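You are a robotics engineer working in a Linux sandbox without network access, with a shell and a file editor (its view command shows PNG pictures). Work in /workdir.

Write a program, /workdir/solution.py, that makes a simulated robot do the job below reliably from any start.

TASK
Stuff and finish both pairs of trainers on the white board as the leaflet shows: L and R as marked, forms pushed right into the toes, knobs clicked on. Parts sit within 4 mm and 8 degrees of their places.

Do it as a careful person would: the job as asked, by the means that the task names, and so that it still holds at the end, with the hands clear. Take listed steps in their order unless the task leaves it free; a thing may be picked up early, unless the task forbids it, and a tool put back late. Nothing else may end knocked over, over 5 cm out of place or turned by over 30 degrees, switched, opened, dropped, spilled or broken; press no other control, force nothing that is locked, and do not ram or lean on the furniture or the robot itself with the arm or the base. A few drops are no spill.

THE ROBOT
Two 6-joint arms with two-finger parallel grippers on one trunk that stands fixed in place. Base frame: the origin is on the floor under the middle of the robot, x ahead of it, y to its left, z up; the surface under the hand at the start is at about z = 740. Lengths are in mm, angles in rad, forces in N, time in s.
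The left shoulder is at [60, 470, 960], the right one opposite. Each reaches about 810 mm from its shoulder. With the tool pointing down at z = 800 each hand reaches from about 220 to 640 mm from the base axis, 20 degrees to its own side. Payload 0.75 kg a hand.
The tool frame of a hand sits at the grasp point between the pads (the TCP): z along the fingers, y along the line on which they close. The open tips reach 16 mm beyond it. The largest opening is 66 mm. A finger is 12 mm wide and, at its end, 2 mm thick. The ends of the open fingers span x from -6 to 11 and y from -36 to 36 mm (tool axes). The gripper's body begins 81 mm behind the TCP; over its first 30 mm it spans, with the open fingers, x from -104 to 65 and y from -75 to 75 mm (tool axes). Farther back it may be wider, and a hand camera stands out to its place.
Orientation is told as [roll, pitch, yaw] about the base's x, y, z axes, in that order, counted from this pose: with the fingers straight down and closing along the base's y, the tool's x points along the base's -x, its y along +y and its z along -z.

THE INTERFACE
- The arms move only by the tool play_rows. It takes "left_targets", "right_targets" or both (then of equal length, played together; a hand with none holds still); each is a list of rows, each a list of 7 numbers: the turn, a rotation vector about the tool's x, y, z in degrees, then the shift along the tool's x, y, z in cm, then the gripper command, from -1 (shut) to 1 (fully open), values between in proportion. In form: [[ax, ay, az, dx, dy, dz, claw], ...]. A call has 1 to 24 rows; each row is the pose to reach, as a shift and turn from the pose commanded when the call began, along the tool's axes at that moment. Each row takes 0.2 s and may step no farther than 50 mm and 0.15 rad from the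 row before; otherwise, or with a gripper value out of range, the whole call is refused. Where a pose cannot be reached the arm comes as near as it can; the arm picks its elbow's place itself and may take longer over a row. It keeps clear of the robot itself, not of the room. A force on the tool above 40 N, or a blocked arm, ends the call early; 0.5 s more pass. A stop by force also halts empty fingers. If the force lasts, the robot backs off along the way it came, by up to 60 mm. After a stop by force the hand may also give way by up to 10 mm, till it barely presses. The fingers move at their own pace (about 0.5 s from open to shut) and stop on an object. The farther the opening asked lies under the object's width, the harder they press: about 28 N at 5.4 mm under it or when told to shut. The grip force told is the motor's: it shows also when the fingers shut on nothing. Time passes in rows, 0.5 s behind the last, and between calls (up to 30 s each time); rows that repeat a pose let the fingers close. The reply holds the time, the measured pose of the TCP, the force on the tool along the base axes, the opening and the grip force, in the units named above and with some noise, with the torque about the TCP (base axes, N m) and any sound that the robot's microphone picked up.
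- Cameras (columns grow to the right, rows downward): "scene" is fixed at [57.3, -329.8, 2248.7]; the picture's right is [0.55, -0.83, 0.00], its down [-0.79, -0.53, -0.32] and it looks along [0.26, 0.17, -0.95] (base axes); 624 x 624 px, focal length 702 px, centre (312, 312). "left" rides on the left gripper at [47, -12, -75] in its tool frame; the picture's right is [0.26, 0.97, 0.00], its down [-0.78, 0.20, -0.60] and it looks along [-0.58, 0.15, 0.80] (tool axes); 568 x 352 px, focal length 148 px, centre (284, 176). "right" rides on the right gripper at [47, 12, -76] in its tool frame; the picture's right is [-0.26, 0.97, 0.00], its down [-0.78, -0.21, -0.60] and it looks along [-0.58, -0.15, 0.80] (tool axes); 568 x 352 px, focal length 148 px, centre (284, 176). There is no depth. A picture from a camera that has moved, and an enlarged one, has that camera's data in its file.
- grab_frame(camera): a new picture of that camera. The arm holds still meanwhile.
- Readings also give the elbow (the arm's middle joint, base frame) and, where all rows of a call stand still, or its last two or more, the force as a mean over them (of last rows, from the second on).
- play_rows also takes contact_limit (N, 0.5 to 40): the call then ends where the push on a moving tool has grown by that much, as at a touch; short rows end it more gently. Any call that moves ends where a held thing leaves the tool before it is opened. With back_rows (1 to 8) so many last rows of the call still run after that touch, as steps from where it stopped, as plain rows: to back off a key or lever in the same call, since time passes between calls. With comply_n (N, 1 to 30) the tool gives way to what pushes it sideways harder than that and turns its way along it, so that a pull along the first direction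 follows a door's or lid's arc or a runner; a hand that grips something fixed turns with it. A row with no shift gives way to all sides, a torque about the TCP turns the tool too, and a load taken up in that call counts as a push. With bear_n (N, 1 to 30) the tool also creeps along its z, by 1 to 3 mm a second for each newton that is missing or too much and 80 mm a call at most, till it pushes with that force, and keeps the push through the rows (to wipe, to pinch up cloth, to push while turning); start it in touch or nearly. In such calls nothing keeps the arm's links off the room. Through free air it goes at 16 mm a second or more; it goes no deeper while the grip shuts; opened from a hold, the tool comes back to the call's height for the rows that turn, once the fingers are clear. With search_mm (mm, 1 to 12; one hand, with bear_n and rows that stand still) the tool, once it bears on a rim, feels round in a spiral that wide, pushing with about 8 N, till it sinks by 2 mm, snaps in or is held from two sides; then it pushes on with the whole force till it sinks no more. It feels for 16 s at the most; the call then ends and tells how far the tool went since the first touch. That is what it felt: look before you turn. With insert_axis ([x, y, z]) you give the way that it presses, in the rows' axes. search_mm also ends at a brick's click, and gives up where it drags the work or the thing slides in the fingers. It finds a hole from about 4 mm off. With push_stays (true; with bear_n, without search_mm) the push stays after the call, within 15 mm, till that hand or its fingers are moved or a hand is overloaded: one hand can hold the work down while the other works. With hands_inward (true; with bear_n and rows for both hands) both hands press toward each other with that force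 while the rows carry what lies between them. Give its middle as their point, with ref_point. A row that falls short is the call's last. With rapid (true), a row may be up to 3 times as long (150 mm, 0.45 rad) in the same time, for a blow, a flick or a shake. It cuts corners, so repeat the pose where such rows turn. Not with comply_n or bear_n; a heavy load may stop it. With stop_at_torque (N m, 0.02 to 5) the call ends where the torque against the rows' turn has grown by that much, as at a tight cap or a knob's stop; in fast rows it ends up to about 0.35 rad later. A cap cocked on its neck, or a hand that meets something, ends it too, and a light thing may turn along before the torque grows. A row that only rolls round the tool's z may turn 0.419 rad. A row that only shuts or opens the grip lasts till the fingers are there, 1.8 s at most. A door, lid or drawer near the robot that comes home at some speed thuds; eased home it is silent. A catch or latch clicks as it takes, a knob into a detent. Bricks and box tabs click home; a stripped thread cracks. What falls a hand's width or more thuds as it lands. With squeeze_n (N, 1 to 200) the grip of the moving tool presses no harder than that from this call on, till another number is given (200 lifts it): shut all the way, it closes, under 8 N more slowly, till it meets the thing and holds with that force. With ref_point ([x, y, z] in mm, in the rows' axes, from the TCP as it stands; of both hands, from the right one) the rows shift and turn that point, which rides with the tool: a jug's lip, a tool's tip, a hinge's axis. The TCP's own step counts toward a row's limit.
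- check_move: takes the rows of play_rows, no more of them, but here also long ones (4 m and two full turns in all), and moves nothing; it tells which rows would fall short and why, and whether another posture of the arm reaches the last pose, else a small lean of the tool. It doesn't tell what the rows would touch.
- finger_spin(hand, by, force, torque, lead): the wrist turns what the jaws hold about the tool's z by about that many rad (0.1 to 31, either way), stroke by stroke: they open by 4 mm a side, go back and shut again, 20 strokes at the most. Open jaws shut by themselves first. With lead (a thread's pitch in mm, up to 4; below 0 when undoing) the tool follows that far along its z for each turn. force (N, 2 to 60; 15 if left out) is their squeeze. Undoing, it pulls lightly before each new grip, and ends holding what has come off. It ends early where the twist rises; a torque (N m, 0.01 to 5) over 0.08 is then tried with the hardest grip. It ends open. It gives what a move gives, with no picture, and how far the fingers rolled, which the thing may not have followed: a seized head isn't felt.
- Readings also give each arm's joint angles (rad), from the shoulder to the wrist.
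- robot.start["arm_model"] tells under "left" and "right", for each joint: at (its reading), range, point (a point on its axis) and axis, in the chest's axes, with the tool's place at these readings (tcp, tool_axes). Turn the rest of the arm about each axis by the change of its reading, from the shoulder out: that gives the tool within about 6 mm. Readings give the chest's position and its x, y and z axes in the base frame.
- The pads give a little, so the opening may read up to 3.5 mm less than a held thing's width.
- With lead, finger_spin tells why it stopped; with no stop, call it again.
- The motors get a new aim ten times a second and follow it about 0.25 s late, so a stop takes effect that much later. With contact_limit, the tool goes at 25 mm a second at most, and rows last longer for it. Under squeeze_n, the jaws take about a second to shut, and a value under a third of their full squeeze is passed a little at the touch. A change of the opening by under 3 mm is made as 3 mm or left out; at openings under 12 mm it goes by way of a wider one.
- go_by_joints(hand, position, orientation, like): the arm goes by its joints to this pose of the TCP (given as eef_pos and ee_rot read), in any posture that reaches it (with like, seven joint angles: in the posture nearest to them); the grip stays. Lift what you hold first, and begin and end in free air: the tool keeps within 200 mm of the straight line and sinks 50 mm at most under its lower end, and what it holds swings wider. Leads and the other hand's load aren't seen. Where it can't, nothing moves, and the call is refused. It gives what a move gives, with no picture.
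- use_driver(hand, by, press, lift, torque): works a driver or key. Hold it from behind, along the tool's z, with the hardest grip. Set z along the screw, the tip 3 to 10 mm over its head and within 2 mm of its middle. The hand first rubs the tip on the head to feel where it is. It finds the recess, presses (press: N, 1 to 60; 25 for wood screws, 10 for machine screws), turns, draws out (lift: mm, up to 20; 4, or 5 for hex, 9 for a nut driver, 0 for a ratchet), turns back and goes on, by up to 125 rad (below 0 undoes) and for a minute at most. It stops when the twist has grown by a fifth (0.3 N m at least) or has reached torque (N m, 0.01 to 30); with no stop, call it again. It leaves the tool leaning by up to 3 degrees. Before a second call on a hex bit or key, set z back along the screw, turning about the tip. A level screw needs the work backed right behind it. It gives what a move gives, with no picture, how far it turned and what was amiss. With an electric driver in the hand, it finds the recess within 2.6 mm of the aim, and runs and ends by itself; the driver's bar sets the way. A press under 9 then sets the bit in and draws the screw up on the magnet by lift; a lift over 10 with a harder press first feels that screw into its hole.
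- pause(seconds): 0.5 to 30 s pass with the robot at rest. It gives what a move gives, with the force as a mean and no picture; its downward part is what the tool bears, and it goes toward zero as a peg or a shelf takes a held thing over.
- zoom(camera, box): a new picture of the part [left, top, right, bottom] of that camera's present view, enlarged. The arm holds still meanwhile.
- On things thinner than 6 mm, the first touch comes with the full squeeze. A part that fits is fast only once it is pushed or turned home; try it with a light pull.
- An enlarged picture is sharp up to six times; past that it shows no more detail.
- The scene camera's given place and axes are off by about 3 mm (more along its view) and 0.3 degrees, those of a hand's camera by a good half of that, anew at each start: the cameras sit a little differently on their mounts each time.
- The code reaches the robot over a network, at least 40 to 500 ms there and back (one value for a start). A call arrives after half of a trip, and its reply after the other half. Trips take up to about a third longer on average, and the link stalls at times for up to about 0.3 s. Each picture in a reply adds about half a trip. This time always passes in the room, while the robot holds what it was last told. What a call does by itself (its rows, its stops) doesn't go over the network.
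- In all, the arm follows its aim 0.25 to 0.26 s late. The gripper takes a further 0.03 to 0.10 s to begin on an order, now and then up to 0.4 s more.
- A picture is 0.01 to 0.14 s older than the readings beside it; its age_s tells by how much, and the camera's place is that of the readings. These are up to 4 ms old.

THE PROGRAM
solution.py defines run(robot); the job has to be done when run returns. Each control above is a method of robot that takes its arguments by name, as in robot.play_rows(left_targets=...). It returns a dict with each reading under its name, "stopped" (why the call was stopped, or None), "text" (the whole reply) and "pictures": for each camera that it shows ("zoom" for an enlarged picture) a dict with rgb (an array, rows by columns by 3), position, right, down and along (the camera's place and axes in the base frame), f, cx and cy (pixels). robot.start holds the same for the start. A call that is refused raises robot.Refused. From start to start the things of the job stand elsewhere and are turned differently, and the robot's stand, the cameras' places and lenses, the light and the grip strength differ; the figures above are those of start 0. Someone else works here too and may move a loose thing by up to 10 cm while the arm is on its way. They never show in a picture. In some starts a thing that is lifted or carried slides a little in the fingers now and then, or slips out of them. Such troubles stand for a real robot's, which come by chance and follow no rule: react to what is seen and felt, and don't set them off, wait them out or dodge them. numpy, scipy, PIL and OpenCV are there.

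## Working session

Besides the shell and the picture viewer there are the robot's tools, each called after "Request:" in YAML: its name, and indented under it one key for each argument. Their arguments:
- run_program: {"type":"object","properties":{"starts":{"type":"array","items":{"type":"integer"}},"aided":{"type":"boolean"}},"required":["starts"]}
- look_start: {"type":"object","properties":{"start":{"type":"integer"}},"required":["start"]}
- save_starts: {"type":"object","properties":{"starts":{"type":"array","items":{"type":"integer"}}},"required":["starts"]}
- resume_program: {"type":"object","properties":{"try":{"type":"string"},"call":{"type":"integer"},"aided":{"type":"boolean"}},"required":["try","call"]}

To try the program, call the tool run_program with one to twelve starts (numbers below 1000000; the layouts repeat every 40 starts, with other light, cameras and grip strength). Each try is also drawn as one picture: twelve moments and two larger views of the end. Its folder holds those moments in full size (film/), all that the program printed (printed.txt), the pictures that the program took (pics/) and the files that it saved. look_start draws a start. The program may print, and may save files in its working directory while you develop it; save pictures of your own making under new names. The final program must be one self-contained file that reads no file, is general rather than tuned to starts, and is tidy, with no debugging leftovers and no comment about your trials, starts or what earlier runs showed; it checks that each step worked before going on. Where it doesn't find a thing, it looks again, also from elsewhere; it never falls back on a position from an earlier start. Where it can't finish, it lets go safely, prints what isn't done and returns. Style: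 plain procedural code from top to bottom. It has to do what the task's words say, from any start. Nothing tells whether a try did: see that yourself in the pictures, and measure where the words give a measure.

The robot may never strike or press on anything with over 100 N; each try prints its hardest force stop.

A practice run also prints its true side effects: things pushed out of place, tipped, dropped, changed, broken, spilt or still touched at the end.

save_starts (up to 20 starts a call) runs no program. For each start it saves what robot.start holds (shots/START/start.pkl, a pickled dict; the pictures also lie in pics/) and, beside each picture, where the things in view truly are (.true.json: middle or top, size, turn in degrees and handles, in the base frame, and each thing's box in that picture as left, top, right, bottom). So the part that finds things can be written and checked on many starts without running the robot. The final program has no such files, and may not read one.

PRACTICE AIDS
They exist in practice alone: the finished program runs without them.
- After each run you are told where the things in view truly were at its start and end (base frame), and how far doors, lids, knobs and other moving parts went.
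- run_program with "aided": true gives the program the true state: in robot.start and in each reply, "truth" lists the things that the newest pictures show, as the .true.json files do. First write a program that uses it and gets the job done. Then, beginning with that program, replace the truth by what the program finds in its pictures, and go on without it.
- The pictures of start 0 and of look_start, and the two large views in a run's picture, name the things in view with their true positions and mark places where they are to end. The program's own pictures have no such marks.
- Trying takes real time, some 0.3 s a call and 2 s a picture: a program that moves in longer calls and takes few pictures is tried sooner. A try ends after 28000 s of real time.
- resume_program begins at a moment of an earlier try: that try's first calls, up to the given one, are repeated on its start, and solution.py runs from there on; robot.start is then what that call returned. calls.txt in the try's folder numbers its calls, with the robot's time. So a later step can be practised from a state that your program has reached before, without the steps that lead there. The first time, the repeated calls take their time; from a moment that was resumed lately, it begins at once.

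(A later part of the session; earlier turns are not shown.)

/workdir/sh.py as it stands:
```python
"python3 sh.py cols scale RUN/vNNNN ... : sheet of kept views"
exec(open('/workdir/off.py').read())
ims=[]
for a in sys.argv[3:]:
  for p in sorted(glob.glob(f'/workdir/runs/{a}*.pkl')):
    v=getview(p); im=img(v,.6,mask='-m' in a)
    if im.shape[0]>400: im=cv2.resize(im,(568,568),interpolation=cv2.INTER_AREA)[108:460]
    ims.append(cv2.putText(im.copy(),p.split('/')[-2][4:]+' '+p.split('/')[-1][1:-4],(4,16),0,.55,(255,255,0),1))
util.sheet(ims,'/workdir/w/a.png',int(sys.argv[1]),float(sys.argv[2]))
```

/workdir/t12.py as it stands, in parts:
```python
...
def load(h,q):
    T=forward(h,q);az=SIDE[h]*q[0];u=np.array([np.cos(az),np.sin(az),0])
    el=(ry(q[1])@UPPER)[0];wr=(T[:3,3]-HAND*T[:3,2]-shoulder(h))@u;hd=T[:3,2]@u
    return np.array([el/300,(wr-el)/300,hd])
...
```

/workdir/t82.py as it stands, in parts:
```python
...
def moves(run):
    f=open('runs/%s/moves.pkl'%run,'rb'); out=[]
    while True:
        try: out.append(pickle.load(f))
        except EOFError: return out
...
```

Request:
run_program:
  starts: [242,243,244,245,246,249,250,252,253,256,257,258]
  aided: false

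```text
start 242: the program ran to its end; ended at 1619 s after 964 calls; force stops 0; side effects: none; picture: runs/079_start242/film.png
truly, at the start (base frame, mm): small black trainer middle [509.0, -208.0, 787.0], turned -92.0 degrees; small shoe form middle [492.0, 503.0, 756.0], turned 122.0 degrees; small black trainer middle [622.0, 539.0, 787.0], turned -8.0 degrees; small shoe form middle [324.0, 370.0, 756.0], turned 177.0 degrees; small orange trainer middle [488.0, 319.0, 787.0], turned -90.0 degrees; small shoe form middle [337.0, -174.0, 756.0], turned 6.0 degrees; small orange trainer middle [562.0, -351.0, 787.0], turned -102.0 degrees; small shoe form middle [347.0, -405.0, 756.0], turned 152.0 degrees; black size ring middle [359.0, -266.0, 747.0], turned -38.0 degrees; orange size ring middle [313.0, -316.0, 747.0], turned 179.0 degrees; yellow lot card middle [323.0, -18.0, 782.0], turned 14.0 degrees; lacing knob middle [334.0, 132.0, 746.0], turned -63.0 degrees; lacing knob middle [318.0, 261.0, 746.0], turned -125.0 degrees; lacing knob middle [282.0, 179.0, 746.0], turned -114.0 degrees; lacing knob middle [276.0, 72.0, 746.0], turned -84.0 degrees; card stand middle [323.0, -18.0, 749.0], turned 14.0 degrees
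truly, at the end (base frame, mm): small black trainer middle [490.0, 215.0, 795.0], turned -89.0 degrees; small shoe form middle [533.0, 112.0, 783.0], turned -90.0 degrees; small black trainer middle [489.0, 115.0, 795.0], turned -90.0 degrees; small shoe form middle [536.0, 215.0, 783.0], turned -88.0 degrees; small orange trainer middle [490.0, 15.0, 795.0], turned -91.0 degrees; small shoe form middle [535.0, -87.0, 783.0], turned -93.0 degrees; small orange trainer middle [491.0, -86.0, 795.0], turned -90.0 degrees; small shoe form middle [534.0, 16.0, 783.0], turned -90.0 degrees; black size ring middle [377.0, 164.0, 763.0], turned 53.0 degrees; orange size ring middle [377.0, -35.0, 763.0], turned 104.0 degrees; yellow lot card middle [606.0, 66.0, 793.0], turned 90.0 degrees; lacing knob middle [531.0, 15.0, 822.0], turned -120.0 degrees; lacing knob middle [530.0, 115.0, 822.0], turned -49.0 degrees; lacing knob middle [531.0, 216.0, 822.0], turned -112.0 degrees; lacing knob middle [532.0, -86.0, 822.0], turned -174.0 degrees
truly, parts that move: small black left trainer tongue turns from -40 (shut) to 75 (open) degrees: 0 at the start, -0.3 to 53.5 on the way, 0.7 at the end; small orange left trainer tongue turns from -40 (shut) to 75 (open) degrees: 0 at the start, -0.4 to 58.8 on the way, 0.2 at the end; small black right trainer tongue turns from -40 (shut) to 75 (open) degrees: 0 at the start, -0.3 to 54.4 on the way, 0.7 at the end; small orange right trainer tongue turns from -40 (shut) to 75 (open) degrees: 0 at the start, -0.4 to 54 on the way, 0.8 at the end

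start 243: the program ran to its end; ended at 1749 s after 975 calls; force stops 0; side effects: none; picture: runs/079_start243/film.png
truly, at the start (base frame, mm): small black trainer middle [591.0, -303.0, 787.0], turned -63.0 degrees; small shoe form middle [494.0, 424.0, 756.0], turned 129.0 degrees; small black trainer middle [725.0, 436.0, 787.0], turned 48.0 degrees; small shoe form middle [472.0, 287.0, 756.0], turned -153.0 degrees; small orange trainer middle [657.0, 233.0, 787.0], turned 79.0 degrees; small shoe form middle [407.0, -296.0, 756.0], turned 19.0 degrees; small orange trainer middle [675.0, -515.0, 787.0], turned 101.0 degrees; small shoe form middle [410.0, -450.0, 756.0], turned 4.0 degrees; black size ring middle [423.0, -135.0, 747.0], turned -43.0 degrees; orange size ring middle [386.0, -80.0, 747.0], turned -86.0 degrees; yellow lot card middle [413.0, -195.0, 782.0], turned -5.0 degrees; lacing knob middle [422.0, 150.0, 746.0], turned -76.0 degrees; lacing knob middle [440.0, 64.0, 746.0], turned -53.0 degrees; lacing knob middle [379.0, 20.0, 746.0], turned 79.0 degrees; lacing knob middle [431.0, -21.0, 746.0], turned -30.0 degrees; card stand middle [413.0, -195.0, 749.0], turned -5.0 degrees
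truly, at the end (base frame, mm): small black trainer middle [591.0, 114.0, 795.0], turned -90.0 degrees; small shoe form middle [636.0, 16.0, 783.0], turned -91.0 degrees; small black trainer middle [590.0, 17.0, 795.0], turned -90.0 degrees; small shoe form middle [636.0, 113.0, 783.0], turned -89.0 degrees; small orange trainer middle [591.0, -87.0, 795.0], turned -90.0 degrees; small shoe form middle [633.0, -184.0, 783.0], turned -93.0 degrees; small orange trainer middle [590.0, -185.0, 795.0], turned -92.0 degrees; small shoe form middle [635.0, -85.0, 783.0], turned -88.0 degrees; black size ring middle [477.0, 65.0, 763.0], turned 1.0 degrees; orange size ring middle [478.0, -135.0, 763.0], turned -83.0 degrees; yellow lot card middle [706.0, -36.0, 793.0], turned 90.0 degrees; lacing knob middle [631.0, 16.0, 822.0], turned -135.0 degrees; lacing knob middle [632.0, 115.0, 822.0], turned -82.0 degrees; lacing knob middle [631.0, -186.0, 822.0], turned 78.0 degrees; lacing knob middle [633.0, -86.0, 822.0], turned 16.0 degrees
truly, parts that move: small orange left trainer tongue turns from -40 (shut) to 75 (open) degrees: 0 at the start, -0.3 to 52.8 on the way, 0.8 at the end; small black left trainer tongue turns from -40 (shut) to 75 (open) degrees: 0 at the start, -0.3 to 53.9 on the way, 0.5 at the end; small black right trainer tongue turns from -40 (shut) to 75 (open) degrees: 0 at the start, -0.5 to 57.6 on the way, 0.5 at the end; small orange right trainer tongue turns from -40 (shut) to 75 (open) degrees: 0 at the start, -1.2 to 54.3 on the way, 0.5 at the end

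start 244: the program ran to its end; ended at 1469 s after 915 calls; force stops 0; side effects: none; picture: runs/079_start244/film.png
truly, at the start (base frame, mm): small black trainer middle [555.0, -238.0, 787.0], turned -92.0 degrees; small shoe form middle [279.0, 430.0, 756.0], turned 134.0 degrees; small black trainer middle [516.0, 419.0, 787.0], turned -78.0 degrees; small shoe form middle [322.0, 282.0, 756.0], turned 176.0 degrees; small orange trainer middle [518.0, 279.0, 787.0], turned -86.0 degrees; small shoe form middle [348.0, -262.0, 756.0], turned 30.0 degrees; small orange trainer middle [535.0, -459.0, 787.0], turned -37.0 degrees; small shoe form middle [346.0, -470.0, 756.0], turned 162.0 degrees; black size ring middle [324.0, -105.0, 747.0], turned 1.0 degrees; orange size ring middle [315.0, -32.0, 747.0], turned 50.0 degrees; yellow lot card middle [312.0, -163.0, 782.0], turned -5.0 degrees; lacing knob middle [339.0, 122.0, 746.0], turned -93.0 degrees; lacing knob middle [312.0, 194.0, 746.0], turned 67.0 degrees; lacing knob middle [335.0, 60.0, 746.0], turned 130.0 degrees; lacing knob middle [283.0, 55.0, 746.0], turned -167.0 degrees; card stand middle [312.0, -163.0, 749.0], turned -5.0 degrees
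truly, at the end (base frame, mm): small black trainer middle [490.0, 165.0, 795.0], turned -90.0 degrees; small shoe form middle [533.0, 63.0, 783.0], turned -91.0 degrees; small black trainer middle [491.0, 64.0, 795.0], turned -89.0 degrees; small shoe form middle [536.0, 167.0, 783.0], turned -89.0 degrees; small orange trainer middle [491.0, -37.0, 795.0], turned -90.0 degrees; small shoe form middle [534.0, -35.0, 783.0], turned -89.0 degrees; small orange trainer middle [490.0, -135.0, 795.0], turned -90.0 degrees; black size ring middle [377.0, 114.0, 763.0], turned 32.0 degrees; orange size ring middle [378.0, -85.0, 763.0], turned 46.0 degrees; yellow lot card middle [608.0, 14.0, 794.0], turned -90.0 degrees; lacing knob middle [532.0, 64.0, 822.0], turned -93.0 degrees; lacing knob middle [532.0, 166.0, 822.0], turned 66.0 degrees; lacing knob middle [532.0, -37.0, 822.0], turned 147.0 degrees; lacing knob middle [531.0, -136.0, 822.0], turned -170.0 degrees
truly, parts that move: small orange left trainer tongue turns from -40 (shut) to 75 (open) degrees: 0 at the start, -0.3 to 53.9 on the way, 0.6 at the end; small black left trainer tongue turns from -40 (shut) to 75 (open) degrees: 0 at the start, -0.3 to 54.4 on the way, 1.1 at the end; small black right trainer tongue turns from -40 (shut) to 75 (open) degrees: 0 at the start, -3.6 to 54.3 on the way, -0.5 at the end; small orange right trainer tongue turns from -40 (shut) to 75 (open) degrees: 0 at the start, -0.3 to 54.5 on the way, 0.9 at the end

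start 245: the program ran to its end; ended at 1665 s after 959 calls; force stops 0; side effects: none; picture: runs/079_start245/film.png
truly, at the start (base frame, mm): small black trainer middle [595.0, -205.0, 787.0], turned -94.0 degrees; small shoe form middle [388.0, 521.0, 756.0], turned 73.0 degrees; small black trainer middle [555.0, 537.0, 787.0], turned -160.0 degrees; small shoe form middle [350.0, 362.0, 756.0], turned -8.0 degrees; small orange trainer middle [598.0, 357.0, 787.0], turned -88.0 degrees; small shoe form middle [390.0, -206.0, 756.0], turned 9.0 degrees; small orange trainer middle [526.0, -325.0, 787.0], turned -88.0 degrees; small shoe form middle [401.0, -468.0, 756.0], turned 161.0 degrees; black size ring middle [310.0, -232.0, 747.0], turned 147.0 degrees; orange size ring middle [366.0, 19.0, 747.0], turned -58.0 degrees; yellow lot card middle [351.0, -101.0, 782.0], turned 5.0 degrees; lacing knob middle [376.0, 238.0, 746.0], turned 94.0 degrees; lacing knob middle [337.0, 185.0, 746.0], turned -103.0 degrees; lacing knob middle [335.0, 135.0, 746.0], turned -5.0 degrees; lacing knob middle [395.0, 102.0, 746.0], turned 97.0 degrees; card stand middle [351.0, -101.0, 749.0], turned 5.0 degrees
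truly, at the end (base frame, mm): small black trainer middle [540.0, 215.0, 795.0], turned -90.0 degrees; small shoe form middle [583.0, 113.0, 783.0], turned -92.0 degrees; small black trainer middle [540.0, 116.0, 795.0], turned -90.0 degrees; small shoe form middle [584.0, 216.0, 783.0], turned -87.0 degrees; small orange trainer middle [540.0, 16.0, 795.0], turned -91.0 degrees; small shoe form middle [586.0, -85.0, 783.0], turned -89.0 degrees; small orange trainer middle [541.0, -87.0, 795.0], turned -89.0 degrees; black size ring middle [427.0, 164.0, 763.0], turned 145.0 degrees; orange size ring middle [427.0, -34.0, 763.0], turned -71.0 degrees; yellow lot card middle [653.0, 64.0, 793.0], turned 90.0 degrees; lacing knob middle [581.0, 115.0, 822.0], turned 3.0 degrees; lacing knob middle [581.0, 215.0, 822.0], turned -43.0 degrees; lacing knob middle [582.0, -86.0, 822.0], turned -7.0 degrees; lacing knob middle [582.0, 16.0, 822.0], turned 53.0 degrees
truly, parts that move: small orange left trainer tongue turns from -40 (shut) to 75 (open) degrees: 0 at the start, -0.5 to 59.5 on the way, 0.5 at the end; small black left trainer tongue turns from -40 (shut) to 75 (open) degrees: 0 at the start, -1.2 to 54.2 on the way, 1.1 at the end; small orange right trainer tongue turns from -40 (shut) to 75 (open) degrees: 0 at the start, -1 to 53.9 on the way, 1 at the end; small black right trainer tongue turns from -40 (shut) to 75 (open) degrees: 0 at the start, -2.3 to 53.8 on the way, -0.1 at the end
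Trouble: the orange R shoe is not where it was

start 246: the program ran to its end; ended at 1818 s after 1080 calls; force stops 0; side effects: none; picture: runs/079_start246/film.png
truly, at the start (base frame, mm): small black trainer middle [584.0, -252.0, 787.0], turned -90.0 degrees; small shoe form middle [455.0, 475.0, 756.0], turned -19.0 degrees; small black trainer middle [639.0, 444.0, 787.0], turned -107.0 degrees; small shoe form middle [420.0, 271.0, 756.0], turned 177.0 degrees; small orange trainer middle [586.0, 282.0, 787.0], turned -93.0 degrees; small shoe form middle [409.0, -289.0, 756.0], turned 1.0 degrees; small orange trainer middle [609.0, -479.0, 787.0], turned -120.0 degrees; small shoe form middle [422.0, -424.0, 756.0], turned -20.0 degrees; black size ring middle [398.0, -86.0, 747.0], turned 142.0 degrees; orange size ring middle [433.0, -30.0, 747.0], turned -113.0 degrees; yellow lot card middle [401.0, -145.0, 782.0], turned 0.0 degrees; lacing knob middle [412.0, 177.0, 746.0], turned -155.0 degrees; lacing knob middle [402.0, 128.0, 746.0], turned -93.0 degrees; lacing knob middle [429.0, 73.0, 746.0], turned -141.0 degrees; lacing knob middle [404.0, 23.0, 746.0], turned -97.0 degrees; card stand middle [401.0, -145.0, 749.0], turned 0.0 degrees
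truly, at the end (base frame, mm): small black trainer middle [590.0, 166.0, 795.0], turned -92.0 degrees; small shoe form middle [638.0, 66.0, 783.0], turned -90.0 degrees; small black trainer middle [591.0, 66.0, 795.0], turned -91.0 degrees; small shoe form middle [634.0, 165.0, 783.0], turned -92.0 degrees; small orange trainer middle [590.0, -37.0, 795.0], turned -88.0 degrees; small shoe form middle [634.0, -136.0, 783.0], turned -90.0 degrees; small orange trainer middle [590.0, -135.0, 795.0], turned -89.0 degrees; small shoe form middle [635.0, -34.0, 783.0], turned -85.0 degrees; black size ring middle [477.0, 114.0, 763.0], turned 173.0 degrees; orange size ring middle [477.0, -85.0, 763.0], turned -112.0 degrees; yellow lot card middle [706.0, 15.0, 793.0], turned 90.0 degrees; lacing knob middle [632.0, 65.0, 822.0], turned 164.0 degrees; lacing knob middle [631.0, 166.0, 822.0], turned 164.0 degrees; lacing knob middle [632.0, -135.0, 822.0], turned -145.0 degrees; lacing knob middle [631.0, -35.0, 822.0], turned -70.0 degrees
truly, parts that move: small orange left trainer tongue turns from -40 (shut) to 75 (open) degrees: 0 at the start, -4.6 to 54 on the way, 0.8 at the end; small black left trainer tongue turns from -40 (shut) to 75 (open) degrees: 0 at the start, -0.7 to 54 on the way, 0.8 at the end; small black right trainer tongue turns from -40 (shut) to 75 (open) degrees: 0 at the start, -0.9 to 63.7 on the way, 0.6 at the end; small orange right trainer tongue turns from -40 (shut) to 75 (open) degrees: 0 at the start, -1.2 to 54.6 on the way, 0.6 at the end
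Trouble: the card does not go into the slot as it is held

start 249: the program ran to its end; ended at 1772 s after 1071 calls; force stops 0; side effects: none; picture: runs/079_start249/film.png
truly, at the start (base frame, mm): small black trainer middle [491.0, -357.0, 787.0], turned 80.0 degrees; small shoe form middle [369.0, 351.0, 756.0], turned 157.0 degrees; small black trainer middle [560.0, 343.0, 787.0], turned 108.0 degrees; small shoe form middle [339.0, 193.0, 756.0], turned -168.0 degrees; small orange trainer middle [534.0, 177.0, 787.0], turned -98.0 degrees; small shoe form middle [314.0, -373.0, 756.0], turned 5.0 degrees; small orange trainer middle [489.0, -556.0, 787.0], turned 180.0 degrees; small shoe form middle [349.0, -533.0, 756.0], turned 82.0 degrees; black size ring middle [339.0, -186.0, 747.0], turned -42.0 degrees; orange size ring middle [283.0, -181.0, 747.0], turned -95.0 degrees; yellow lot card middle [298.0, -252.0, 782.0], turned 0.0 degrees; lacing knob middle [322.0, 91.0, 746.0], turned 58.0 degrees; lacing knob middle [286.0, 38.0, 746.0], turned 99.0 degrees; lacing knob middle [344.0, 7.0, 746.0], turned -3.0 degrees; lacing knob middle [335.0, -72.0, 746.0], turned -59.0 degrees; small black left trainer tongue middle [489.0, -357.0, 805.0], turned to 0.0 degrees (shut -40.0, open 75.0)
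truly, at the end (base frame, mm): small black trainer middle [489.0, 65.0, 795.0], turned -90.0 degrees; small shoe form middle [535.0, 66.0, 783.0], turned -88.0 degrees; small black trainer middle [490.0, -35.0, 795.0], turned -90.0 degrees; small shoe form middle [534.0, -234.0, 783.0], turned -91.0 degrees; small orange trainer middle [490.0, -137.0, 795.0], turned -89.0 degrees; small shoe form middle [534.0, -35.0, 783.0], turned -89.0 degrees; small orange trainer middle [489.0, -234.0, 795.0], turned -91.0 degrees; small shoe form middle [535.0, -138.0, 783.0], turned -88.0 degrees; black size ring middle [378.0, 15.0, 763.0], turned -11.0 degrees; orange size ring middle [376.0, -186.0, 763.0], turned -2.0 degrees; yellow lot card middle [606.0, -87.0, 793.0], turned 90.0 degrees; lacing knob middle [531.0, 65.0, 822.0], turned -61.0 degrees; lacing knob middle [531.0, -136.0, 822.0], turned 97.0 degrees; lacing knob middle [530.0, -235.0, 822.0], turned -4.0 degrees; lacing knob middle [531.0, -35.0, 822.0], turned -45.0 degrees
truly, parts that move: small black left trainer tongue turns from -40 (shut) to 75 (open) degrees: 0 at the start, -0.3 to 54.3 on the way, 0.8 at the end; small orange right trainer tongue turns from -40 (shut) to 75 (open) degrees: 0 at the start, -0.2 to 53.7 on the way, 0.4 at the end; small orange left trainer tongue turns from -40 (shut) to 75 (open) degrees: 0 at the start, -1.2 to 54.2 on the way, 1 at the end; small black right trainer tongue turns from -40 (shut) to 75 (open) degrees: 0 at the start, -0.3 to 54.4 on the way, 0.5 at the end

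start 250: the program ran to its end; ended at 1761 s after 953 calls; force stops 0; side effects: none; picture: runs/079_start250/film.png
truly, at the start (base frame, mm): small black trainer middle [513.0, -194.0, 787.0], turned -89.0 degrees; small shoe form middle [369.0, 603.0, 756.0], turned -40.0 degrees; small black trainer middle [583.0, 594.0, 787.0], turned 62.0 degrees; small shoe form middle [329.0, 383.0, 756.0], turned 173.0 degrees; small orange trainer middle [520.0, 395.0, 787.0], turned -103.0 degrees; small shoe form middle [325.0, -134.0, 756.0], turned 22.0 degrees; small orange trainer middle [533.0, -375.0, 787.0], turned 175.0 degrees; small shoe form middle [330.0, -287.0, 756.0], turned -27.0 degrees; black size ring middle [335.0, 59.0, 747.0], turned 122.0 degrees; orange size ring middle [263.0, 281.0, 747.0], turned 103.0 degrees; yellow lot card middle [320.0, -37.0, 782.0], turned -6.0 degrees; lacing knob middle [329.0, 297.0, 746.0], turned -91.0 degrees; lacing knob middle [338.0, 237.0, 746.0], turned -109.0 degrees; lacing knob middle [320.0, 180.0, 746.0], turned 158.0 degrees; lacing knob middle [307.0, 111.0, 746.0], turned -101.0 degrees; card stand middle [320.0, -37.0, 749.0], turned -6.0 degrees
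truly, at the end (base frame, mm): small black trainer middle [489.0, 264.0, 795.0], turned -90.0 degrees; small shoe form middle [536.0, 166.0, 783.0], turned -92.0 degrees; small black trainer middle [490.0, 165.0, 795.0], turned -89.0 degrees; small shoe form middle [535.0, 264.0, 783.0], turned -88.0 degrees; small orange trainer middle [490.0, 66.0, 795.0], turned -90.0 degrees; small shoe form middle [536.0, 65.0, 783.0], turned -89.0 degrees; small orange trainer middle [490.0, -36.0, 795.0], turned -89.0 degrees; small shoe form middle [536.0, -33.0, 783.0], turned -89.0 degrees; black size ring middle [377.0, 215.0, 763.0], turned 122.0 degrees; orange size ring middle [376.0, 16.0, 763.0], turned -94.0 degrees; yellow lot card middle [607.0, 116.0, 794.0], turned 90.0 degrees; lacing knob middle [531.0, 66.0, 822.0], turned 168.0 degrees; lacing knob middle [530.0, 265.0, 822.0], turned -109.0 degrees; lacing knob middle [531.0, 165.0, 822.0], turned 158.0 degrees; lacing knob middle [531.0, -35.0, 822.0], turned -102.0 degrees
truly, parts that move: small orange left trainer tongue turns from -40 (shut) to 75 (open) degrees: 0 at the start, -1.1 to 53.8 on the way, -0.9 at the end; small black left trainer tongue turns from -40 (shut) to 75 (open) degrees: 0 at the start, -8.2 to 53 on the way, 0.8 at the end; small black right trainer tongue turns from -40 (shut) to 75 (open) degrees: 0 at the start, -0.3 to 54.1 on the way, 1.1 at the end; small orange right trainer tongue turns from -40 (shut) to 75 (open) degrees: 0 at the start, -0.8 to 62.3 on the way, 0.5 at the end
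Trouble: the form is not where it was

start 252: the program ran to its end; ended at 1787 s after 1090 calls; force stops 0; side effects: none; picture: runs/079_start252/film.png
truly, at the start (base frame, mm): small black trainer middle [624.0, -252.0, 787.0], turned 73.0 degrees; small shoe form middle [473.0, 474.0, 756.0], turned -6.0 degrees; small black trainer middle [673.0, 539.0, 787.0], turned 171.0 degrees; small shoe form middle [485.0, 340.0, 756.0], turned 164.0 degrees; small orange trainer middle [691.0, 354.0, 787.0], turned -91.0 degrees; small shoe form middle [411.0, -201.0, 756.0], turned -8.0 degrees; small orange trainer middle [672.0, -402.0, 787.0], turned 85.0 degrees; small shoe form middle [426.0, -368.0, 756.0], turned -20.0 degrees; black size ring middle [396.0, -8.0, 747.0], turned 170.0 degrees; orange size ring middle [408.0, 47.0, 747.0], turned 18.0 degrees; yellow lot card middle [414.0, -74.0, 782.0], turned 24.0 degrees; lacing knob middle [413.0, 285.0, 746.0], turned -83.0 degrees; lacing knob middle [396.0, 181.0, 746.0], turned 112.0 degrees; lacing knob middle [383.0, 101.0, 746.0], turned -58.0 degrees; lacing knob middle [440.0, 105.0, 746.0], turned 22.0 degrees; card stand middle [414.0, -74.0, 749.0], turned 24.0 degrees
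truly, at the end (base frame, mm): small black trainer middle [591.0, 215.0, 795.0], turned -90.0 degrees; small shoe form middle [635.0, 116.0, 783.0], turned -91.0 degrees; small black trainer middle [590.0, 116.0, 795.0], turned -90.0 degrees; small shoe form middle [637.0, 215.0, 783.0], turned -90.0 degrees; small orange trainer middle [591.0, 16.0, 795.0], turned -91.0 degrees; small shoe form middle [636.0, 15.0, 783.0], turned -90.0 degrees; small orange trainer middle [591.0, -85.0, 795.0], turned -88.0 degrees; small shoe form middle [635.0, -84.0, 783.0], turned -86.0 degrees; black size ring middle [477.0, 165.0, 763.0], turned 171.0 degrees; orange size ring middle [477.0, -35.0, 763.0], turned -2.0 degrees; yellow lot card middle [704.0, 65.0, 794.0], turned 90.0 degrees; lacing knob middle [632.0, 215.0, 822.0], turned 173.0 degrees; lacing knob middle [632.0, 16.0, 822.0], turned 144.0 degrees; lacing knob middle [632.0, -84.0, 822.0], turned -86.0 degrees; lacing knob middle [631.0, 116.0, 822.0], turned -17.0 degrees
truly, parts that move: small orange left trainer tongue turns from -40 (shut) to 75 (open) degrees: 0 at the start, -0.4 to 56.8 on the way, 0.5 at the end; small black left trainer tongue turns from -40 (shut) to 75 (open) degrees: 0 at the start, -1.2 to 54 on the way, 0.9 at the end; small black right trainer tongue turns from -40 (shut) to 75 (open) degrees: 0 at the start, -0.3 to 54 on the way, 0.7 at the end; small orange right trainer tongue turns from -40 (shut) to 75 (open) degrees: 0 at the start, -0.6 to 59.1 on the way, 1 at the end
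Trouble: the knob is not where it was

start 253: the program ran to its end; ended at 1907 s after 1116 calls; force stops 0; side effects: none; picture: runs/079_start253/film.png
truly, at the start (base frame, mm): small black trainer middle [564.0, -136.0, 787.0], turned -94.0 degrees; small shoe form middle [372.0, 548.0, 756.0], turned -29.0 degrees; small black trainer middle [601.0, 597.0, 787.0], turned -126.0 degrees; small shoe form middle [365.0, 394.0, 756.0], turned -85.0 degrees; small orange trainer middle [577.0, 393.0, 787.0], turned -105.0 degrees; small shoe form middle [386.0, -168.0, 756.0], turned -3.0 degrees; small orange trainer middle [618.0, -348.0, 787.0], turned 162.0 degrees; small shoe form middle [461.0, -306.0, 756.0], turned 52.0 degrees; black size ring middle [327.0, 24.0, 747.0], turned -58.0 degrees; orange size ring middle [344.0, 90.0, 747.0], turned 43.0 degrees; yellow lot card middle [366.0, -57.0, 782.0], turned 1.0 degrees; lacing knob middle [380.0, 315.0, 746.0], turned 23.0 degrees; lacing knob middle [364.0, 234.0, 746.0], turned 50.0 degrees; lacing knob middle [392.0, 150.0, 746.0], turned 110.0 degrees; lacing knob middle [375.0, 36.0, 746.0], turned -179.0 degrees; card stand middle [366.0, -57.0, 749.0], turned 1.0 degrees
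truly, at the end (base frame, mm): small black trainer middle [541.0, 264.0, 795.0], turned -90.0 degrees; small shoe form middle [586.0, 264.0, 783.0], turned -87.0 degrees; small black trainer middle [539.0, 165.0, 795.0], turned -90.0 degrees; small shoe form middle [584.0, 164.0, 783.0], turned -92.0 degrees; small orange trainer middle [540.0, 65.0, 795.0], turned -91.0 degrees; small shoe form middle [584.0, 63.0, 783.0], turned -88.0 degrees; small orange trainer middle [540.0, -35.0, 795.0], turned -90.0 degrees; small shoe form middle [585.0, -33.0, 783.0], turned -84.0 degrees; black size ring middle [427.0, 214.0, 763.0], turned -64.0 degrees; orange size ring middle [427.0, 15.0, 763.0], turned 27.0 degrees; yellow lot card middle [657.0, 116.0, 794.0], turned 90.0 degrees; lacing knob middle [580.0, 165.0, 822.0], turned -51.0 degrees; lacing knob middle [583.0, 264.0, 822.0], turned 50.0 degrees; lacing knob middle [582.0, 65.0, 822.0], turned 52.0 degrees; lacing knob middle [581.0, -35.0, 822.0], turned -141.0 degrees
truly, parts that move: small orange left trainer tongue turns from -40 (shut) to 75 (open) degrees: 0 at the start, -1.2 to 58.8 on the way, 0.1 at the end; small black left trainer tongue turns from -40 (shut) to 75 (open) degrees: 0 at the start, -0.8 to 54.5 on the way, 1 at the end; small black right trainer tongue turns from -40 (shut) to 75 (open) degrees: 0 at the start, -0.3 to 54.4 on the way, 0.8 at the end; small orange right trainer tongue turns from -40 (shut) to 75 (open) degrees: 0 at the start, -0.5 to 59.7 on the way, 0.6 at the end
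Trouble: the form is not held well

start 256: the program ran to its end; ended at 1707 s after 1058 calls; force stops 0; side effects: none; picture: runs/079_start256/film.png
truly, at the start (base frame, mm): small black trainer middle [690.0, -250.0, 787.0], turned -99.0 degrees; small shoe form middle [434.0, 490.0, 756.0], turned -134.0 degrees; small black trainer middle [629.0, 483.0, 787.0], turned -141.0 degrees; small shoe form middle [414.0, 316.0, 756.0], turned 162.0 degrees; small orange trainer middle [587.0, 310.0, 787.0], turned -88.0 degrees; small shoe form middle [435.0, -254.0, 756.0], turned -5.0 degrees; small orange trainer middle [708.0, -416.0, 787.0], turned -71.0 degrees; small shoe form middle [458.0, -485.0, 756.0], turned 168.0 degrees; black size ring middle [433.0, 20.0, 747.0], turned 137.0 degrees; orange size ring middle [439.0, -51.0, 747.0], turned 152.0 degrees; yellow lot card middle [407.0, -115.0, 782.0], turned -16.0 degrees; lacing knob middle [390.0, 210.0, 746.0], turned 117.0 degrees; lacing knob middle [444.0, 165.0, 746.0], turned 15.0 degrees; lacing knob middle [432.0, 97.0, 746.0], turned -61.0 degrees; lacing knob middle [381.0, 24.0, 746.0], turned -91.0 degrees; card stand middle [407.0, -115.0, 749.0], turned -16.0 degrees
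truly, at the end (base frame, mm): small black trainer middle [590.0, 163.0, 795.0], turned -90.0 degrees; small shoe form middle [634.0, 162.0, 783.0], turned -93.0 degrees; small black trainer middle [590.0, 67.0, 795.0], turned -92.0 degrees; small shoe form middle [636.0, 65.0, 783.0], turned -92.0 degrees; small orange trainer middle [590.0, -37.0, 795.0], turned -89.0 degrees; small shoe form middle [637.0, -137.0, 783.0], turned -92.0 degrees; small orange trainer middle [592.0, -136.0, 795.0], turned -90.0 degrees; small shoe form middle [636.0, -36.0, 783.0], turned -86.0 degrees; black size ring middle [478.0, 114.0, 763.0], turned 141.0 degrees; orange size ring middle [476.0, -85.0, 763.0], turned 148.0 degrees; yellow lot card middle [708.0, 15.0, 794.0], turned 90.0 degrees; lacing knob middle [631.0, 65.0, 822.0], turned 179.0 degrees; lacing knob middle [631.0, 164.0, 822.0], turned 15.0 degrees; lacing knob middle [633.0, -136.0, 822.0], turned -61.0 degrees; lacing knob middle [631.0, -36.0, 822.0], turned -64.0 degrees
truly, parts that move: small orange left trainer tongue turns from -40 (shut) to 75 (open) degrees: 0 at the start, -1.1 to 53.6 on the way, 0.7 at the end; small black left trainer tongue turns from -40 (shut) to 75 (open) degrees: 0 at the start, -0.3 to 54.2 on the way, 0.5 at the end; small black right trainer tongue turns from -40 (shut) to 75 (open) degrees: 0 at the start, -0.8 to 62.6 on the way, 0.7 at the end; small orange right trainer tongue turns from -40 (shut) to 75 (open) degrees: 0 at the start, -0.3 to 54.4 on the way, 1.1 at the end

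start 257: the program ran to its end; ended at 1683 s after 1056 calls; force stops 0; side effects: none; picture: runs/079_start257/film.png
truly, at the start (base frame, mm): small black trainer middle [558.0, -209.0, 787.0], turned -89.0 degrees; small shoe form middle [405.0, 506.0, 756.0], turned -127.0 degrees; small black trainer middle [634.0, 484.0, 787.0], turned -102.0 degrees; small shoe form middle [359.0, 357.0, 756.0], turned 168.0 degrees; small orange trainer middle [559.0, 309.0, 787.0], turned -93.0 degrees; small shoe form middle [385.0, -204.0, 756.0], turned -176.0 degrees; small orange trainer middle [539.0, -414.0, 787.0], turned 23.0 degrees; small shoe form middle [378.0, -348.0, 756.0], turned 161.0 degrees; black size ring middle [328.0, -12.0, 747.0], turned -171.0 degrees; orange size ring middle [386.0, -20.0, 747.0], turned -111.0 degrees; yellow lot card middle [351.0, -81.0, 782.0], turned -7.0 degrees; lacing knob middle [342.0, 243.0, 746.0], turned -97.0 degrees; lacing knob middle [365.0, 174.0, 746.0], turned -9.0 degrees; lacing knob middle [364.0, 33.0, 746.0], turned -96.0 degrees; lacing knob middle [389.0, 85.0, 746.0], turned 164.0 degrees; card stand middle [351.0, -81.0, 749.0], turned -7.0 degrees
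truly, at the end (base frame, mm): small black trainer middle [540.0, 214.0, 795.0], turned -90.0 degrees; small shoe form middle [586.0, 215.0, 783.0], turned -89.0 degrees; small black trainer middle [540.0, 114.0, 795.0], turned -90.0 degrees; small shoe form middle [585.0, 113.0, 783.0], turned -93.0 degrees; small orange trainer middle [541.0, 14.0, 795.0], turned -91.0 degrees; small shoe form middle [585.0, -87.0, 783.0], turned -91.0 degrees; small orange trainer middle [540.0, -87.0, 795.0], turned -89.0 degrees; small shoe form middle [587.0, 14.0, 783.0], turned -89.0 degrees; black size ring middle [427.0, 164.0, 763.0], turned -172.0 degrees; orange size ring middle [427.0, -36.0, 763.0], turned -110.0 degrees; yellow lot card middle [656.0, 66.0, 793.0], turned 90.0 degrees; lacing knob middle [581.0, 214.0, 822.0], turned -21.0 degrees; lacing knob middle [582.0, 14.0, 822.0], turned -84.0 degrees; lacing knob middle [581.0, -87.0, 822.0], turned -83.0 degrees; lacing knob middle [581.0, 113.0, 822.0], turned 164.0 degrees
truly, parts that move: small orange left trainer tongue turns from -40 (shut) to 75 (open) degrees: 0.1 at the start, -1 to 60 on the way, 0.9 at the end; small black left trainer tongue turns from -40 (shut) to 75 (open) degrees: 0 at the start, -7.9 to 54.4 on the way, 1.1 at the end; small orange right trainer tongue turns from -40 (shut) to 75 (open) degrees: 0 at the start, -0.6 to 61.4 on the way, 0.4 at the end; small black right trainer tongue turns from -40 (shut) to 75 (open) degrees: 0 at the start, -0.4 to 54.1 on the way, 0.8 at the end
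Trouble: the orange L shoe is not where it was

start 258: the program ran to its end; ended at 2261 s after 1421 calls; force stops 0; side effects: kids card on the floor; picture: runs/079_start258/film.png
truly, at the start (base frame, mm): small black trainer middle [605.0, -330.0, 787.0], turned -85.0 degrees; small shoe form middle [409.0, 402.0, 756.0], turned -6.0 degrees; small black trainer middle [617.0, 422.0, 787.0], turned 173.0 degrees; small shoe form middle [423.0, 249.0, 756.0], turned 176.0 degrees; small orange trainer middle [587.0, 236.0, 787.0], turned -97.0 degrees; small shoe form middle [409.0, -315.0, 756.0], turned 0.0 degrees; small orange trainer middle [602.0, -488.0, 787.0], turned 73.0 degrees; small shoe form middle [406.0, -453.0, 756.0], turned 49.0 degrees; black size ring middle [378.0, -123.0, 747.0], turned -177.0 degrees; orange size ring middle [434.0, -84.0, 747.0], turned -72.0 degrees; yellow lot card middle [426.0, -186.0, 782.0], turned -3.0 degrees; lacing knob middle [424.0, 149.0, 746.0], turned -121.0 degrees; lacing knob middle [442.0, 39.0, 746.0], turned -110.0 degrees; lacing knob middle [382.0, 77.0, 746.0], turned 136.0 degrees; lacing knob middle [388.0, 16.0, 746.0], turned -34.0 degrees; card stand middle [426.0, -186.0, 749.0], turned -3.0 degrees
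truly, at the end (base frame, mm): small black trainer middle [590.0, 114.0, 795.0], turned -90.0 degrees; small shoe form middle [634.0, 15.0, 783.0], turned -93.0 degrees; small black trainer middle [591.0, 17.0, 795.0], turned -91.0 degrees; small shoe form middle [635.0, 114.0, 783.0], turned -90.0 degrees; small orange trainer middle [589.0, -87.0, 795.0], turned -89.0 degrees; small shoe form middle [634.0, -184.0, 783.0], turned -91.0 degrees; small orange trainer middle [590.0, -185.0, 795.0], turned -88.0 degrees; black size ring middle [476.0, 65.0, 763.0], turned -146.0 degrees; orange size ring middle [477.0, -134.0, 763.0], turned -78.0 degrees; yellow lot card middle [824.0, -165.0, 25.0], turned -89.0 degrees; lacing knob middle [631.0, 115.0, 822.0], turned 151.0 degrees; lacing knob middle [632.0, 15.0, 822.0], turned -152.0 degrees; lacing knob middle [631.0, -86.0, 822.0], turned 92.0 degrees; lacing knob middle [631.0, -184.0, 822.0], turned -92.0 degrees
truly, parts that move: small orange left trainer tongue turns from -40 (shut) to 75 (open) degrees: 0 at the start, -0.3 to 54.4 on the way, 0.9 at the end; small black left trainer tongue turns from -40 (shut) to 75 (open) degrees: 0 at the start, -1 to 54.3 on the way, 0.7 at the end; small black right trainer tongue turns from -40 (shut) to 75 (open) degrees: 0 at the start, -0.3 to 54.8 on the way, 0.7 at the end; small orange right trainer tongue turns from -40 (shut) to 75 (open) degrees: 0 at the start, -0.5 to 57.3 on the way, 0.5 at the end
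Trouble: the right arm was stopped: stopped in row 4 (right hand): the held thing left the tool; the commanded pose is now the measured one
Trouble: the card is not to be seen
Trouble: the card is not to be seen
Trouble: the card is not to be seen
Trouble: the card is not to be seen
Trouble: the card is not to be seen
Trouble: the card is not to be seen
FAILED at 39 the card in its slot
```

```bash
cd /workdir; cp -r src bak/src_12; grep -A45 "STEP 38" runs/079_start258/log.txt | grep -v "lookout\|fingers [0-9]" | cut -c1-210 | head -50; echo; grep -A30 "STEP 39" runs/079_start246/log.txt | grep -v "lookout\|fingers [0-9]" | cut -c1-210 | head -40
```

```text
[1028] STEP 38 ease_stand ('card',) cpu 76
[1028] CHECKPOINT 39 call 1028 clock 1590.9
[1028] STEP 39 slot_card () cpu 80
[1028]  leg card cost 15.5 right 44 to (119.6 0.6 27.3 @-1.6) 
[1031]   card seen [-161.  -152.1   42.3] tip -0.1 back 0.0 yaw 87.3 | truth unseen
[1031]   sight card True 41/43 (-161.0 -152.1 4.8 @-92.7) moved [ 0.2 -0.6] 
[1036] Trouble: the right arm was stopped: stopped in row 4 (right hand): the held thing left the tool; the commanded pose is now the measured one
[1036] RECOVER right dp [-1.7  0.1 14.3] dr [ 0.3  0.2 -0.6]
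[1104] survey False (-594.7 36.9 -740.0 @0.2) black_R_shoe(3.6 51.3 8.0 @-0.9) black_L_shoe(3.1 149.7 8.0 @-0.1) orange_R_shoe(2.7 -150.1 8.0 @1.6) orange_L_shoe(2.3 -51.7 8.0 @0.3) orange_ring(-109.3 -100.0 16
[1104] Trouble: the card is not to be seen
[1104] RECOVER

[1008] STEP 39 slot_card () cpu 62
[1008]  leg card cost 24.5 left 21 to (119.8 -0.6 32.3 @4.2) 
[1014]   card seen [-186.8 -123.2   42. ] tip -0.5 back -0.1 yaw -66.8 | truth unseen
[1014]   sight card True 38/42 (-186.9 -122.9 4.5 @-66.8) moved [ 0.3 -0.2] 
[1024]   held width 50.2 q [ 0.66  1.19  0.52 -0.42  0.45  0.99] 
[1025]   grip 47/54 dp [-0.6 -0.8  0.6] dr [ 0.1 -1.  -1.1]
[1025] Trouble: the card does not go into the slot as it is held
[1025] RECOVER
[1032]   card to [-186.8 -123.2   42. ] tip -0.5 back -0.1 yaw -66.8 True q [ 0.95  0.99  0.89  0.46  0.77 -0.54]
[1032]   seek aside [0. 0.] lag 1.0
[1032]   in width 50.1 q [ 0.95  0.99  0.89  0.46  0.77 -0.54] 
[1032]   let go dp [-0.2 -1.   1. ] dr [-0.3  0.2  0.3] 50.1
[1044]   card seen [-188.1 -116.    42.4] tip -0.7 back 3.7 yaw -66.1 | truth unseen
[1044] survey True (-587.8 -12.2 -740.0 @-0.1)  off [0. 0. 0.]
[1044]  leg card cost 24.5 left 21 to (119.8 -0.6 32.3 @4.2) 
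[1048]   card seen [-189.3 -120.2   41.8] tip 3.8 back 1.7 yaw -67.0 | truth unseen
[1048]   sight card True 37/42 (-188.2 -122.6 4.4 @-67.0) moved [-2.5 -7.1] 
[1059]   held width 49.8 q [ 0.66  1.2   0.49 -0.4   0.48  0.97] 
[1060]   grip 49/56 dp [-0.7 -0.  -0.2] dr [-0.1 -0.1 -0.7]
[1066]   card to [110.7   9.4  67.1] tip 15.4 back 15.0 yaw 4.2 True q [ 0.66  1.22  0.54 -0.44  0.42  1.  ]
[1067]   grip 35/38 dp [-0.3 -0.2  0.1] dr [-0.2 -0.7 -0.3]
[1067]   mouth 8.204482679182881 [110.5   9.9  64.5] tip 14.6 back 16.0 yaw 3.9 | truth unseen
[1068]   let go dp [ 0. -0.  0.] dr [ 0. -0. -0.] 49.7
[1073]   card seen [119.7  -0.2  54.5] tip -0.0 back 1.7 yaw 1.4 | truth unseen
[1073]   sight card True 34/40 (120.8 -0.2 17.0 @1.4) moved [-0.3 -0.8] 
[1073] CHECKPOINT 40 call 1073 clock 1808.3
[1073] STEP 40 review (0,) cpu 64
[1076] CHECKPOINT 41 call 1076 clock 1816.1
[1076] STEP 41 review (1,) cpu 64
[1077] CHECKPOINT 42 call 1077 clock 1816.1
[1077] STEP 42 review (2,) cpu 65
```

```bash
cd /workdir; sed -n 1029,1040p runs/079_start258/calls.txt; ls runs/079_start258/pics | tail -60 | head -20 | tr '\n' ' '; ls runs/079_start258/v10[2-5]*; python3 - <<'E'
import pickle
f=open('/workdir/runs/079_start258/moves.pkl','rb')
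import numpy as np
np.set_printoptions(precision=3,suppress=True,linewidth=200)
while True:
    try: m=pickle.load(f)
    except EOFError: break
    if 1028<=m['call']<=1038: print(m['call'],m['who'][-3:],m['q'],m['path'][-1]-m['q'],m['F'],m['w'])
E
python3 sh.py 2 1 079_start258/v1031 079_start258/v103[89] 079_start258/v104[0-3]
```

```text
1029 1598.7 s play_rows
1030 1600.8 s play_rows
1031 1600.9 s zoom
1032 1602.5 s play_rows
1033 1603.5 s play_rows
1034 1604.8 s play_rows
1035 1606.2 s play_rows
1036 1607.8 s play_rows
1037 1613.2 s play_rows
1038 1614.0 s play_rows
1039 1614.8 s go_by_joints
1040 1614.8 s grab_frame
787_zoom.json 787_zoom.png 795_zoom.json 795_zoom.png 800_zoom.json 800_zoom.png 805_zoom.json 805_zoom.png 810_zoom.json 810_zoom.png 815_zoom.json 815_zoom.png 820_zoom.json 820_zoom.png 826_zoom.json 826_zoom.png 831_zoom.json 831_zoom.png 836_zoom.json 836_zoom.png runs/079_start258/v1028_sight_ring.pkl
runs/079_start258/v1031_sight_card.pkl
runs/079_start258/v1048_table.pkl
runs/079_start258/v1051_lookout.pkl
runs/079_start258/v1053_lookout.pkl
runs/079_start258/v1055_lookout.pkl
1028 ['go_over', 'reach', 'travel'] [ 0.947  0.732  1.306 -0.728  1.584  2.552] [ 0.002  0.003 -0.    -0.006  0.004  0.   ] [1.6, 3.0, 3.0] 29.6
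1031 ['take', 'come_down', 'glide'] [ 0.947  0.808  1.318 -0.73   1.519  2.614] [ 0.     0.005 -0.    -0.003  0.004  0.001] [0.9, 1.5, 4.0] 65.6
1032 ['come_down', 'settle', 'glide'] [ 0.947  0.811  1.315 -0.729  1.524  2.613] [ 0.     0.002  0.002 -0.004 -0.001  0.002] [-1.3, -2.7, 3.3] 65.6
1033 ['take', 'come_down', 'glide'] [ 0.947  0.834  1.319 -0.731  1.502  2.628] [ 0.     0.003 -0.002 -0.003  0.003  0.002] [-1.8, -2.1, 4.2] 65.6
1036 ['clear_hands', 'park', 'travel'] [-1.316 -0.306  2.035  0.023  1.422 -0.02 ] [ 0.018 -0.014  0.002 -0.023  0.003  0.022] [1.4, -1.9, 5.8] 1.7
```

View /workdir/w/a.png

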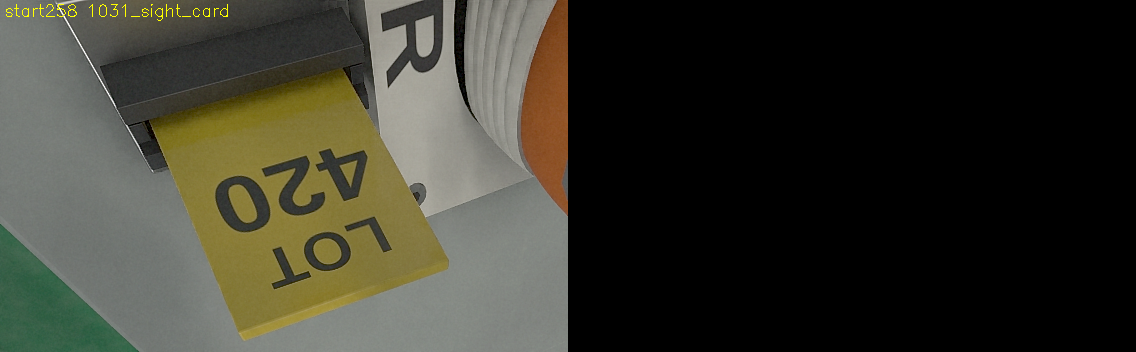

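```bash
cd /workdir; grep -h "leg card" runs/07[0-9]_start*/log.txt | awk '{print $6,$7}' | sort | uniq -c | sort -k3 -n | awk '{g=$3; if (g>=12) printf "%s×%s f%d l%d s%d | ", $1,$2, g/81, (g%81)/9, g%9; }'; grep -l "left the tool" runs/0[5-7]*_start*/printed.txt | wc -l
```

```text
1×left f0 l2 s2 | 2×left f0 l2 s3 | 2×right f0 l3 s0 | 1×left f0 l3 s3 | 3×left f0 l4 s0 | 2×left f0 l4 s1 | 3×left f0 l4 s3 | 2×right f0 l4 s4 | 1×right f0 l4 s6 | 1×right f0 l4 s8 | 1×left f0 l5 s0 | 4×left f0 l5 s1 | 4×left f0 l5 s3 | 3×right f0 l5 s4 | 2×right f0 l6 s0 | 1×left f0 l6 s1 | 2×left f0 l6 s3 | 3×right f1 l2 s0 | 2×right f1 l3 s0 | 1×left f1 l3 s1 | 2×left f1 l3 s3 | 2×left f1 l5 s2 | 1×right f1 l5 s4 | 2×left f1 l6 s0 | 1×left f1 l7 s2 | 23
```

```bash
cd /workdir; for f in runs/0[5-7]*_start*/log.txt; do grep -B6 "left the tool\|is not held well" $f | grep " leg " | tail -3 | sed "s|^|$(basename $(dirname $f)) |" | cut -c1-110; done | head -70
```

```text
052_start11 [103]  leg black R shoe cost 3.1 [('l', 4, '(3.3 50.0 8.0 @0.0)')]
052_start11 [105]  leg orange L shoe cost 5.2 [('l', 90, '(3.3 -50.0 8.0 @0.0)')]
052_start5 [89]  leg black R shoe cost 3.1 [('l', 4, '(3.3 50.0 8.0 @0.0)')]
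056_start2 [119]  leg black R shoe cost 3.0 [('l', 3, '(3.3 50.0 8.0 @-0.0)')]
056_start2 [121]  leg orange L shoe cost 3.1 [('l', 214, '(3.3 -50.0 8.0 @-0.0)')]
056_start5 [48]  leg black L shoe cost 7.2 [('r', 4, '(-35.0 -150.0 16.0 @60.0)'), ('l', 176, '(3.3 150.0 8.0 
056_start5 [68]  leg black L shoe cost 3.4 [('l', 176, '(3.3 150.0 8.0 @0.0)')]
057_start14 [91]  leg orange L shoe cost 8.3 [('l', 87, '(3.3 -50.0 8.0 @180.0)'), ('r', 175, '(-45.0 -350.0 0
057_start14 [111]  leg orange L shoe cost 8.3 [('l', 87, '(3.3 -50.0 8.0 @180.0)'), ('r', 175, '(-45.0 -350.0 
057_start14 [128]  leg orange L shoe cost 3.7 [('r', 175, '(-45.0 -350.0 0.0 @30.0)')]
057_start2 [384]  leg black R shoe cost 3.0 [('l', 3, '(3.3 50.0 8.0 @-0.0)')]
057_start5 [48]  leg black L shoe cost 7.2 [('r', 4, '(-35.0 -150.0 16.0 @60.0)'), ('l', 176, '(3.3 150.0 8.0 
057_start5 [1102]  leg orange L shoe cost 3.6 [('r', 37, '(3.3 -50.0 8.0 @0.0)')]
058_start48 [80]  leg black R shoe cost 3.1 [('l', 184, '(3.3 50.0 8.0 @0.0)')]
058_start5 [94]  leg black R shoe cost 3.1 [('l', 4, '(3.3 50.0 8.0 @0.0)')]
064_start1 [75]  leg card cost 3.1 left 32 to (120.0 -0.6 30.8 @4.4) 
066_start45 [577]  leg orange R shoe cost 3.2 right 34 to (3.3 -150.0 8.0 @-0.0) 
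066_start54 [48]  leg black L shoe cost 8.5 right 56 to (-35.0 -50.0 16.0 @-90.0) REGRIP
066_start54 [456]  leg orange L shoe cost 6.7 right 28 to (-60.0 -313.0 0.0 @90.0) 
067_start53 [282]  leg form cost 4.3 left 1 to (-12.1 49.8 81.0 @-1.3) 
069_start93 [46]  leg black L shoe cost 7.1 right 5 to (-35.0 -150.0 16.0 @60.0) REGRIP
072_start135 [45]  leg black L shoe cost 7.2 right 4 to (-35.0 -150.0 16.0 @60.0) REGRIP
072_start135 [464]  leg black R shoe cost 3.1 left 204 to (3.3 50.0 8.0 @0.0) 
072_start135 [481]  leg black R shoe cost 3.1 left 4 to (3.3 50.0 8.0 @0.0) 
075_start172 [94]  leg black R shoe cost 6.3 left 93 to (65.0 500.0 0.0 @150.0) REGRIP
075_start172 [113]  leg black R shoe cost 3.3 left 215 to (3.3 50.0 8.0 @-0.0) 
075_start176 [47]  leg black L shoe cost 9.1 right 9 to (-0.0 -50.0 16.0 @60.0) REGRIP
075_start176 [116]  leg orange L shoe cost 9.1 left 188 to (-35.0 -50.0 16.0 @90.0) REGRIP
075_start178 [189]  leg black R shoe cost 7.0 left 3 to (10.0 450.0 0.0 @-0.0) REGRIP
075_start178 [1055]  leg orange L shoe cost 3.4 right 26 to (3.3 -50.0 8.0 @-0.0) 
077_start14 [48]  leg black L shoe cost 8.5 right 56 to (-35.0 -50.0 16.0 @-90.0) REGRIP
078_start208 [267]  leg form cost 4.8 left 1 to (-11.9 52.0 81.0 @-0.9) 
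078_start208 [755]  leg black R shoe cost 3.1 left 4 to (3.3 50.0 8.0 @-0.0) 
078_start213 [46]  leg black L shoe cost 7.1 right 5 to (-35.0 -150.0 16.0 @60.0) REGRIP
078_start213 [60]  leg black L shoe cost 3.2 left 175 to (3.3 150.0 8.0 @0.0) 
078_start219 [74]  leg black L shoe cost 6.5 right 183 to (3.3 -150.0 8.0 @180.0) REGRIP
078_start219 [92]  leg black L shoe cost 3.1 left 74 to (3.3 150.0 8.0 @-0.0) 
079_start253 [302]  leg form cost 4.3 left 1 to (-11.5 50.6 81.0 @-0.6) 
079_start258 [1028]  leg card cost 15.5 right 44 to (119.6 0.6 27.3 @-1.6) 
```

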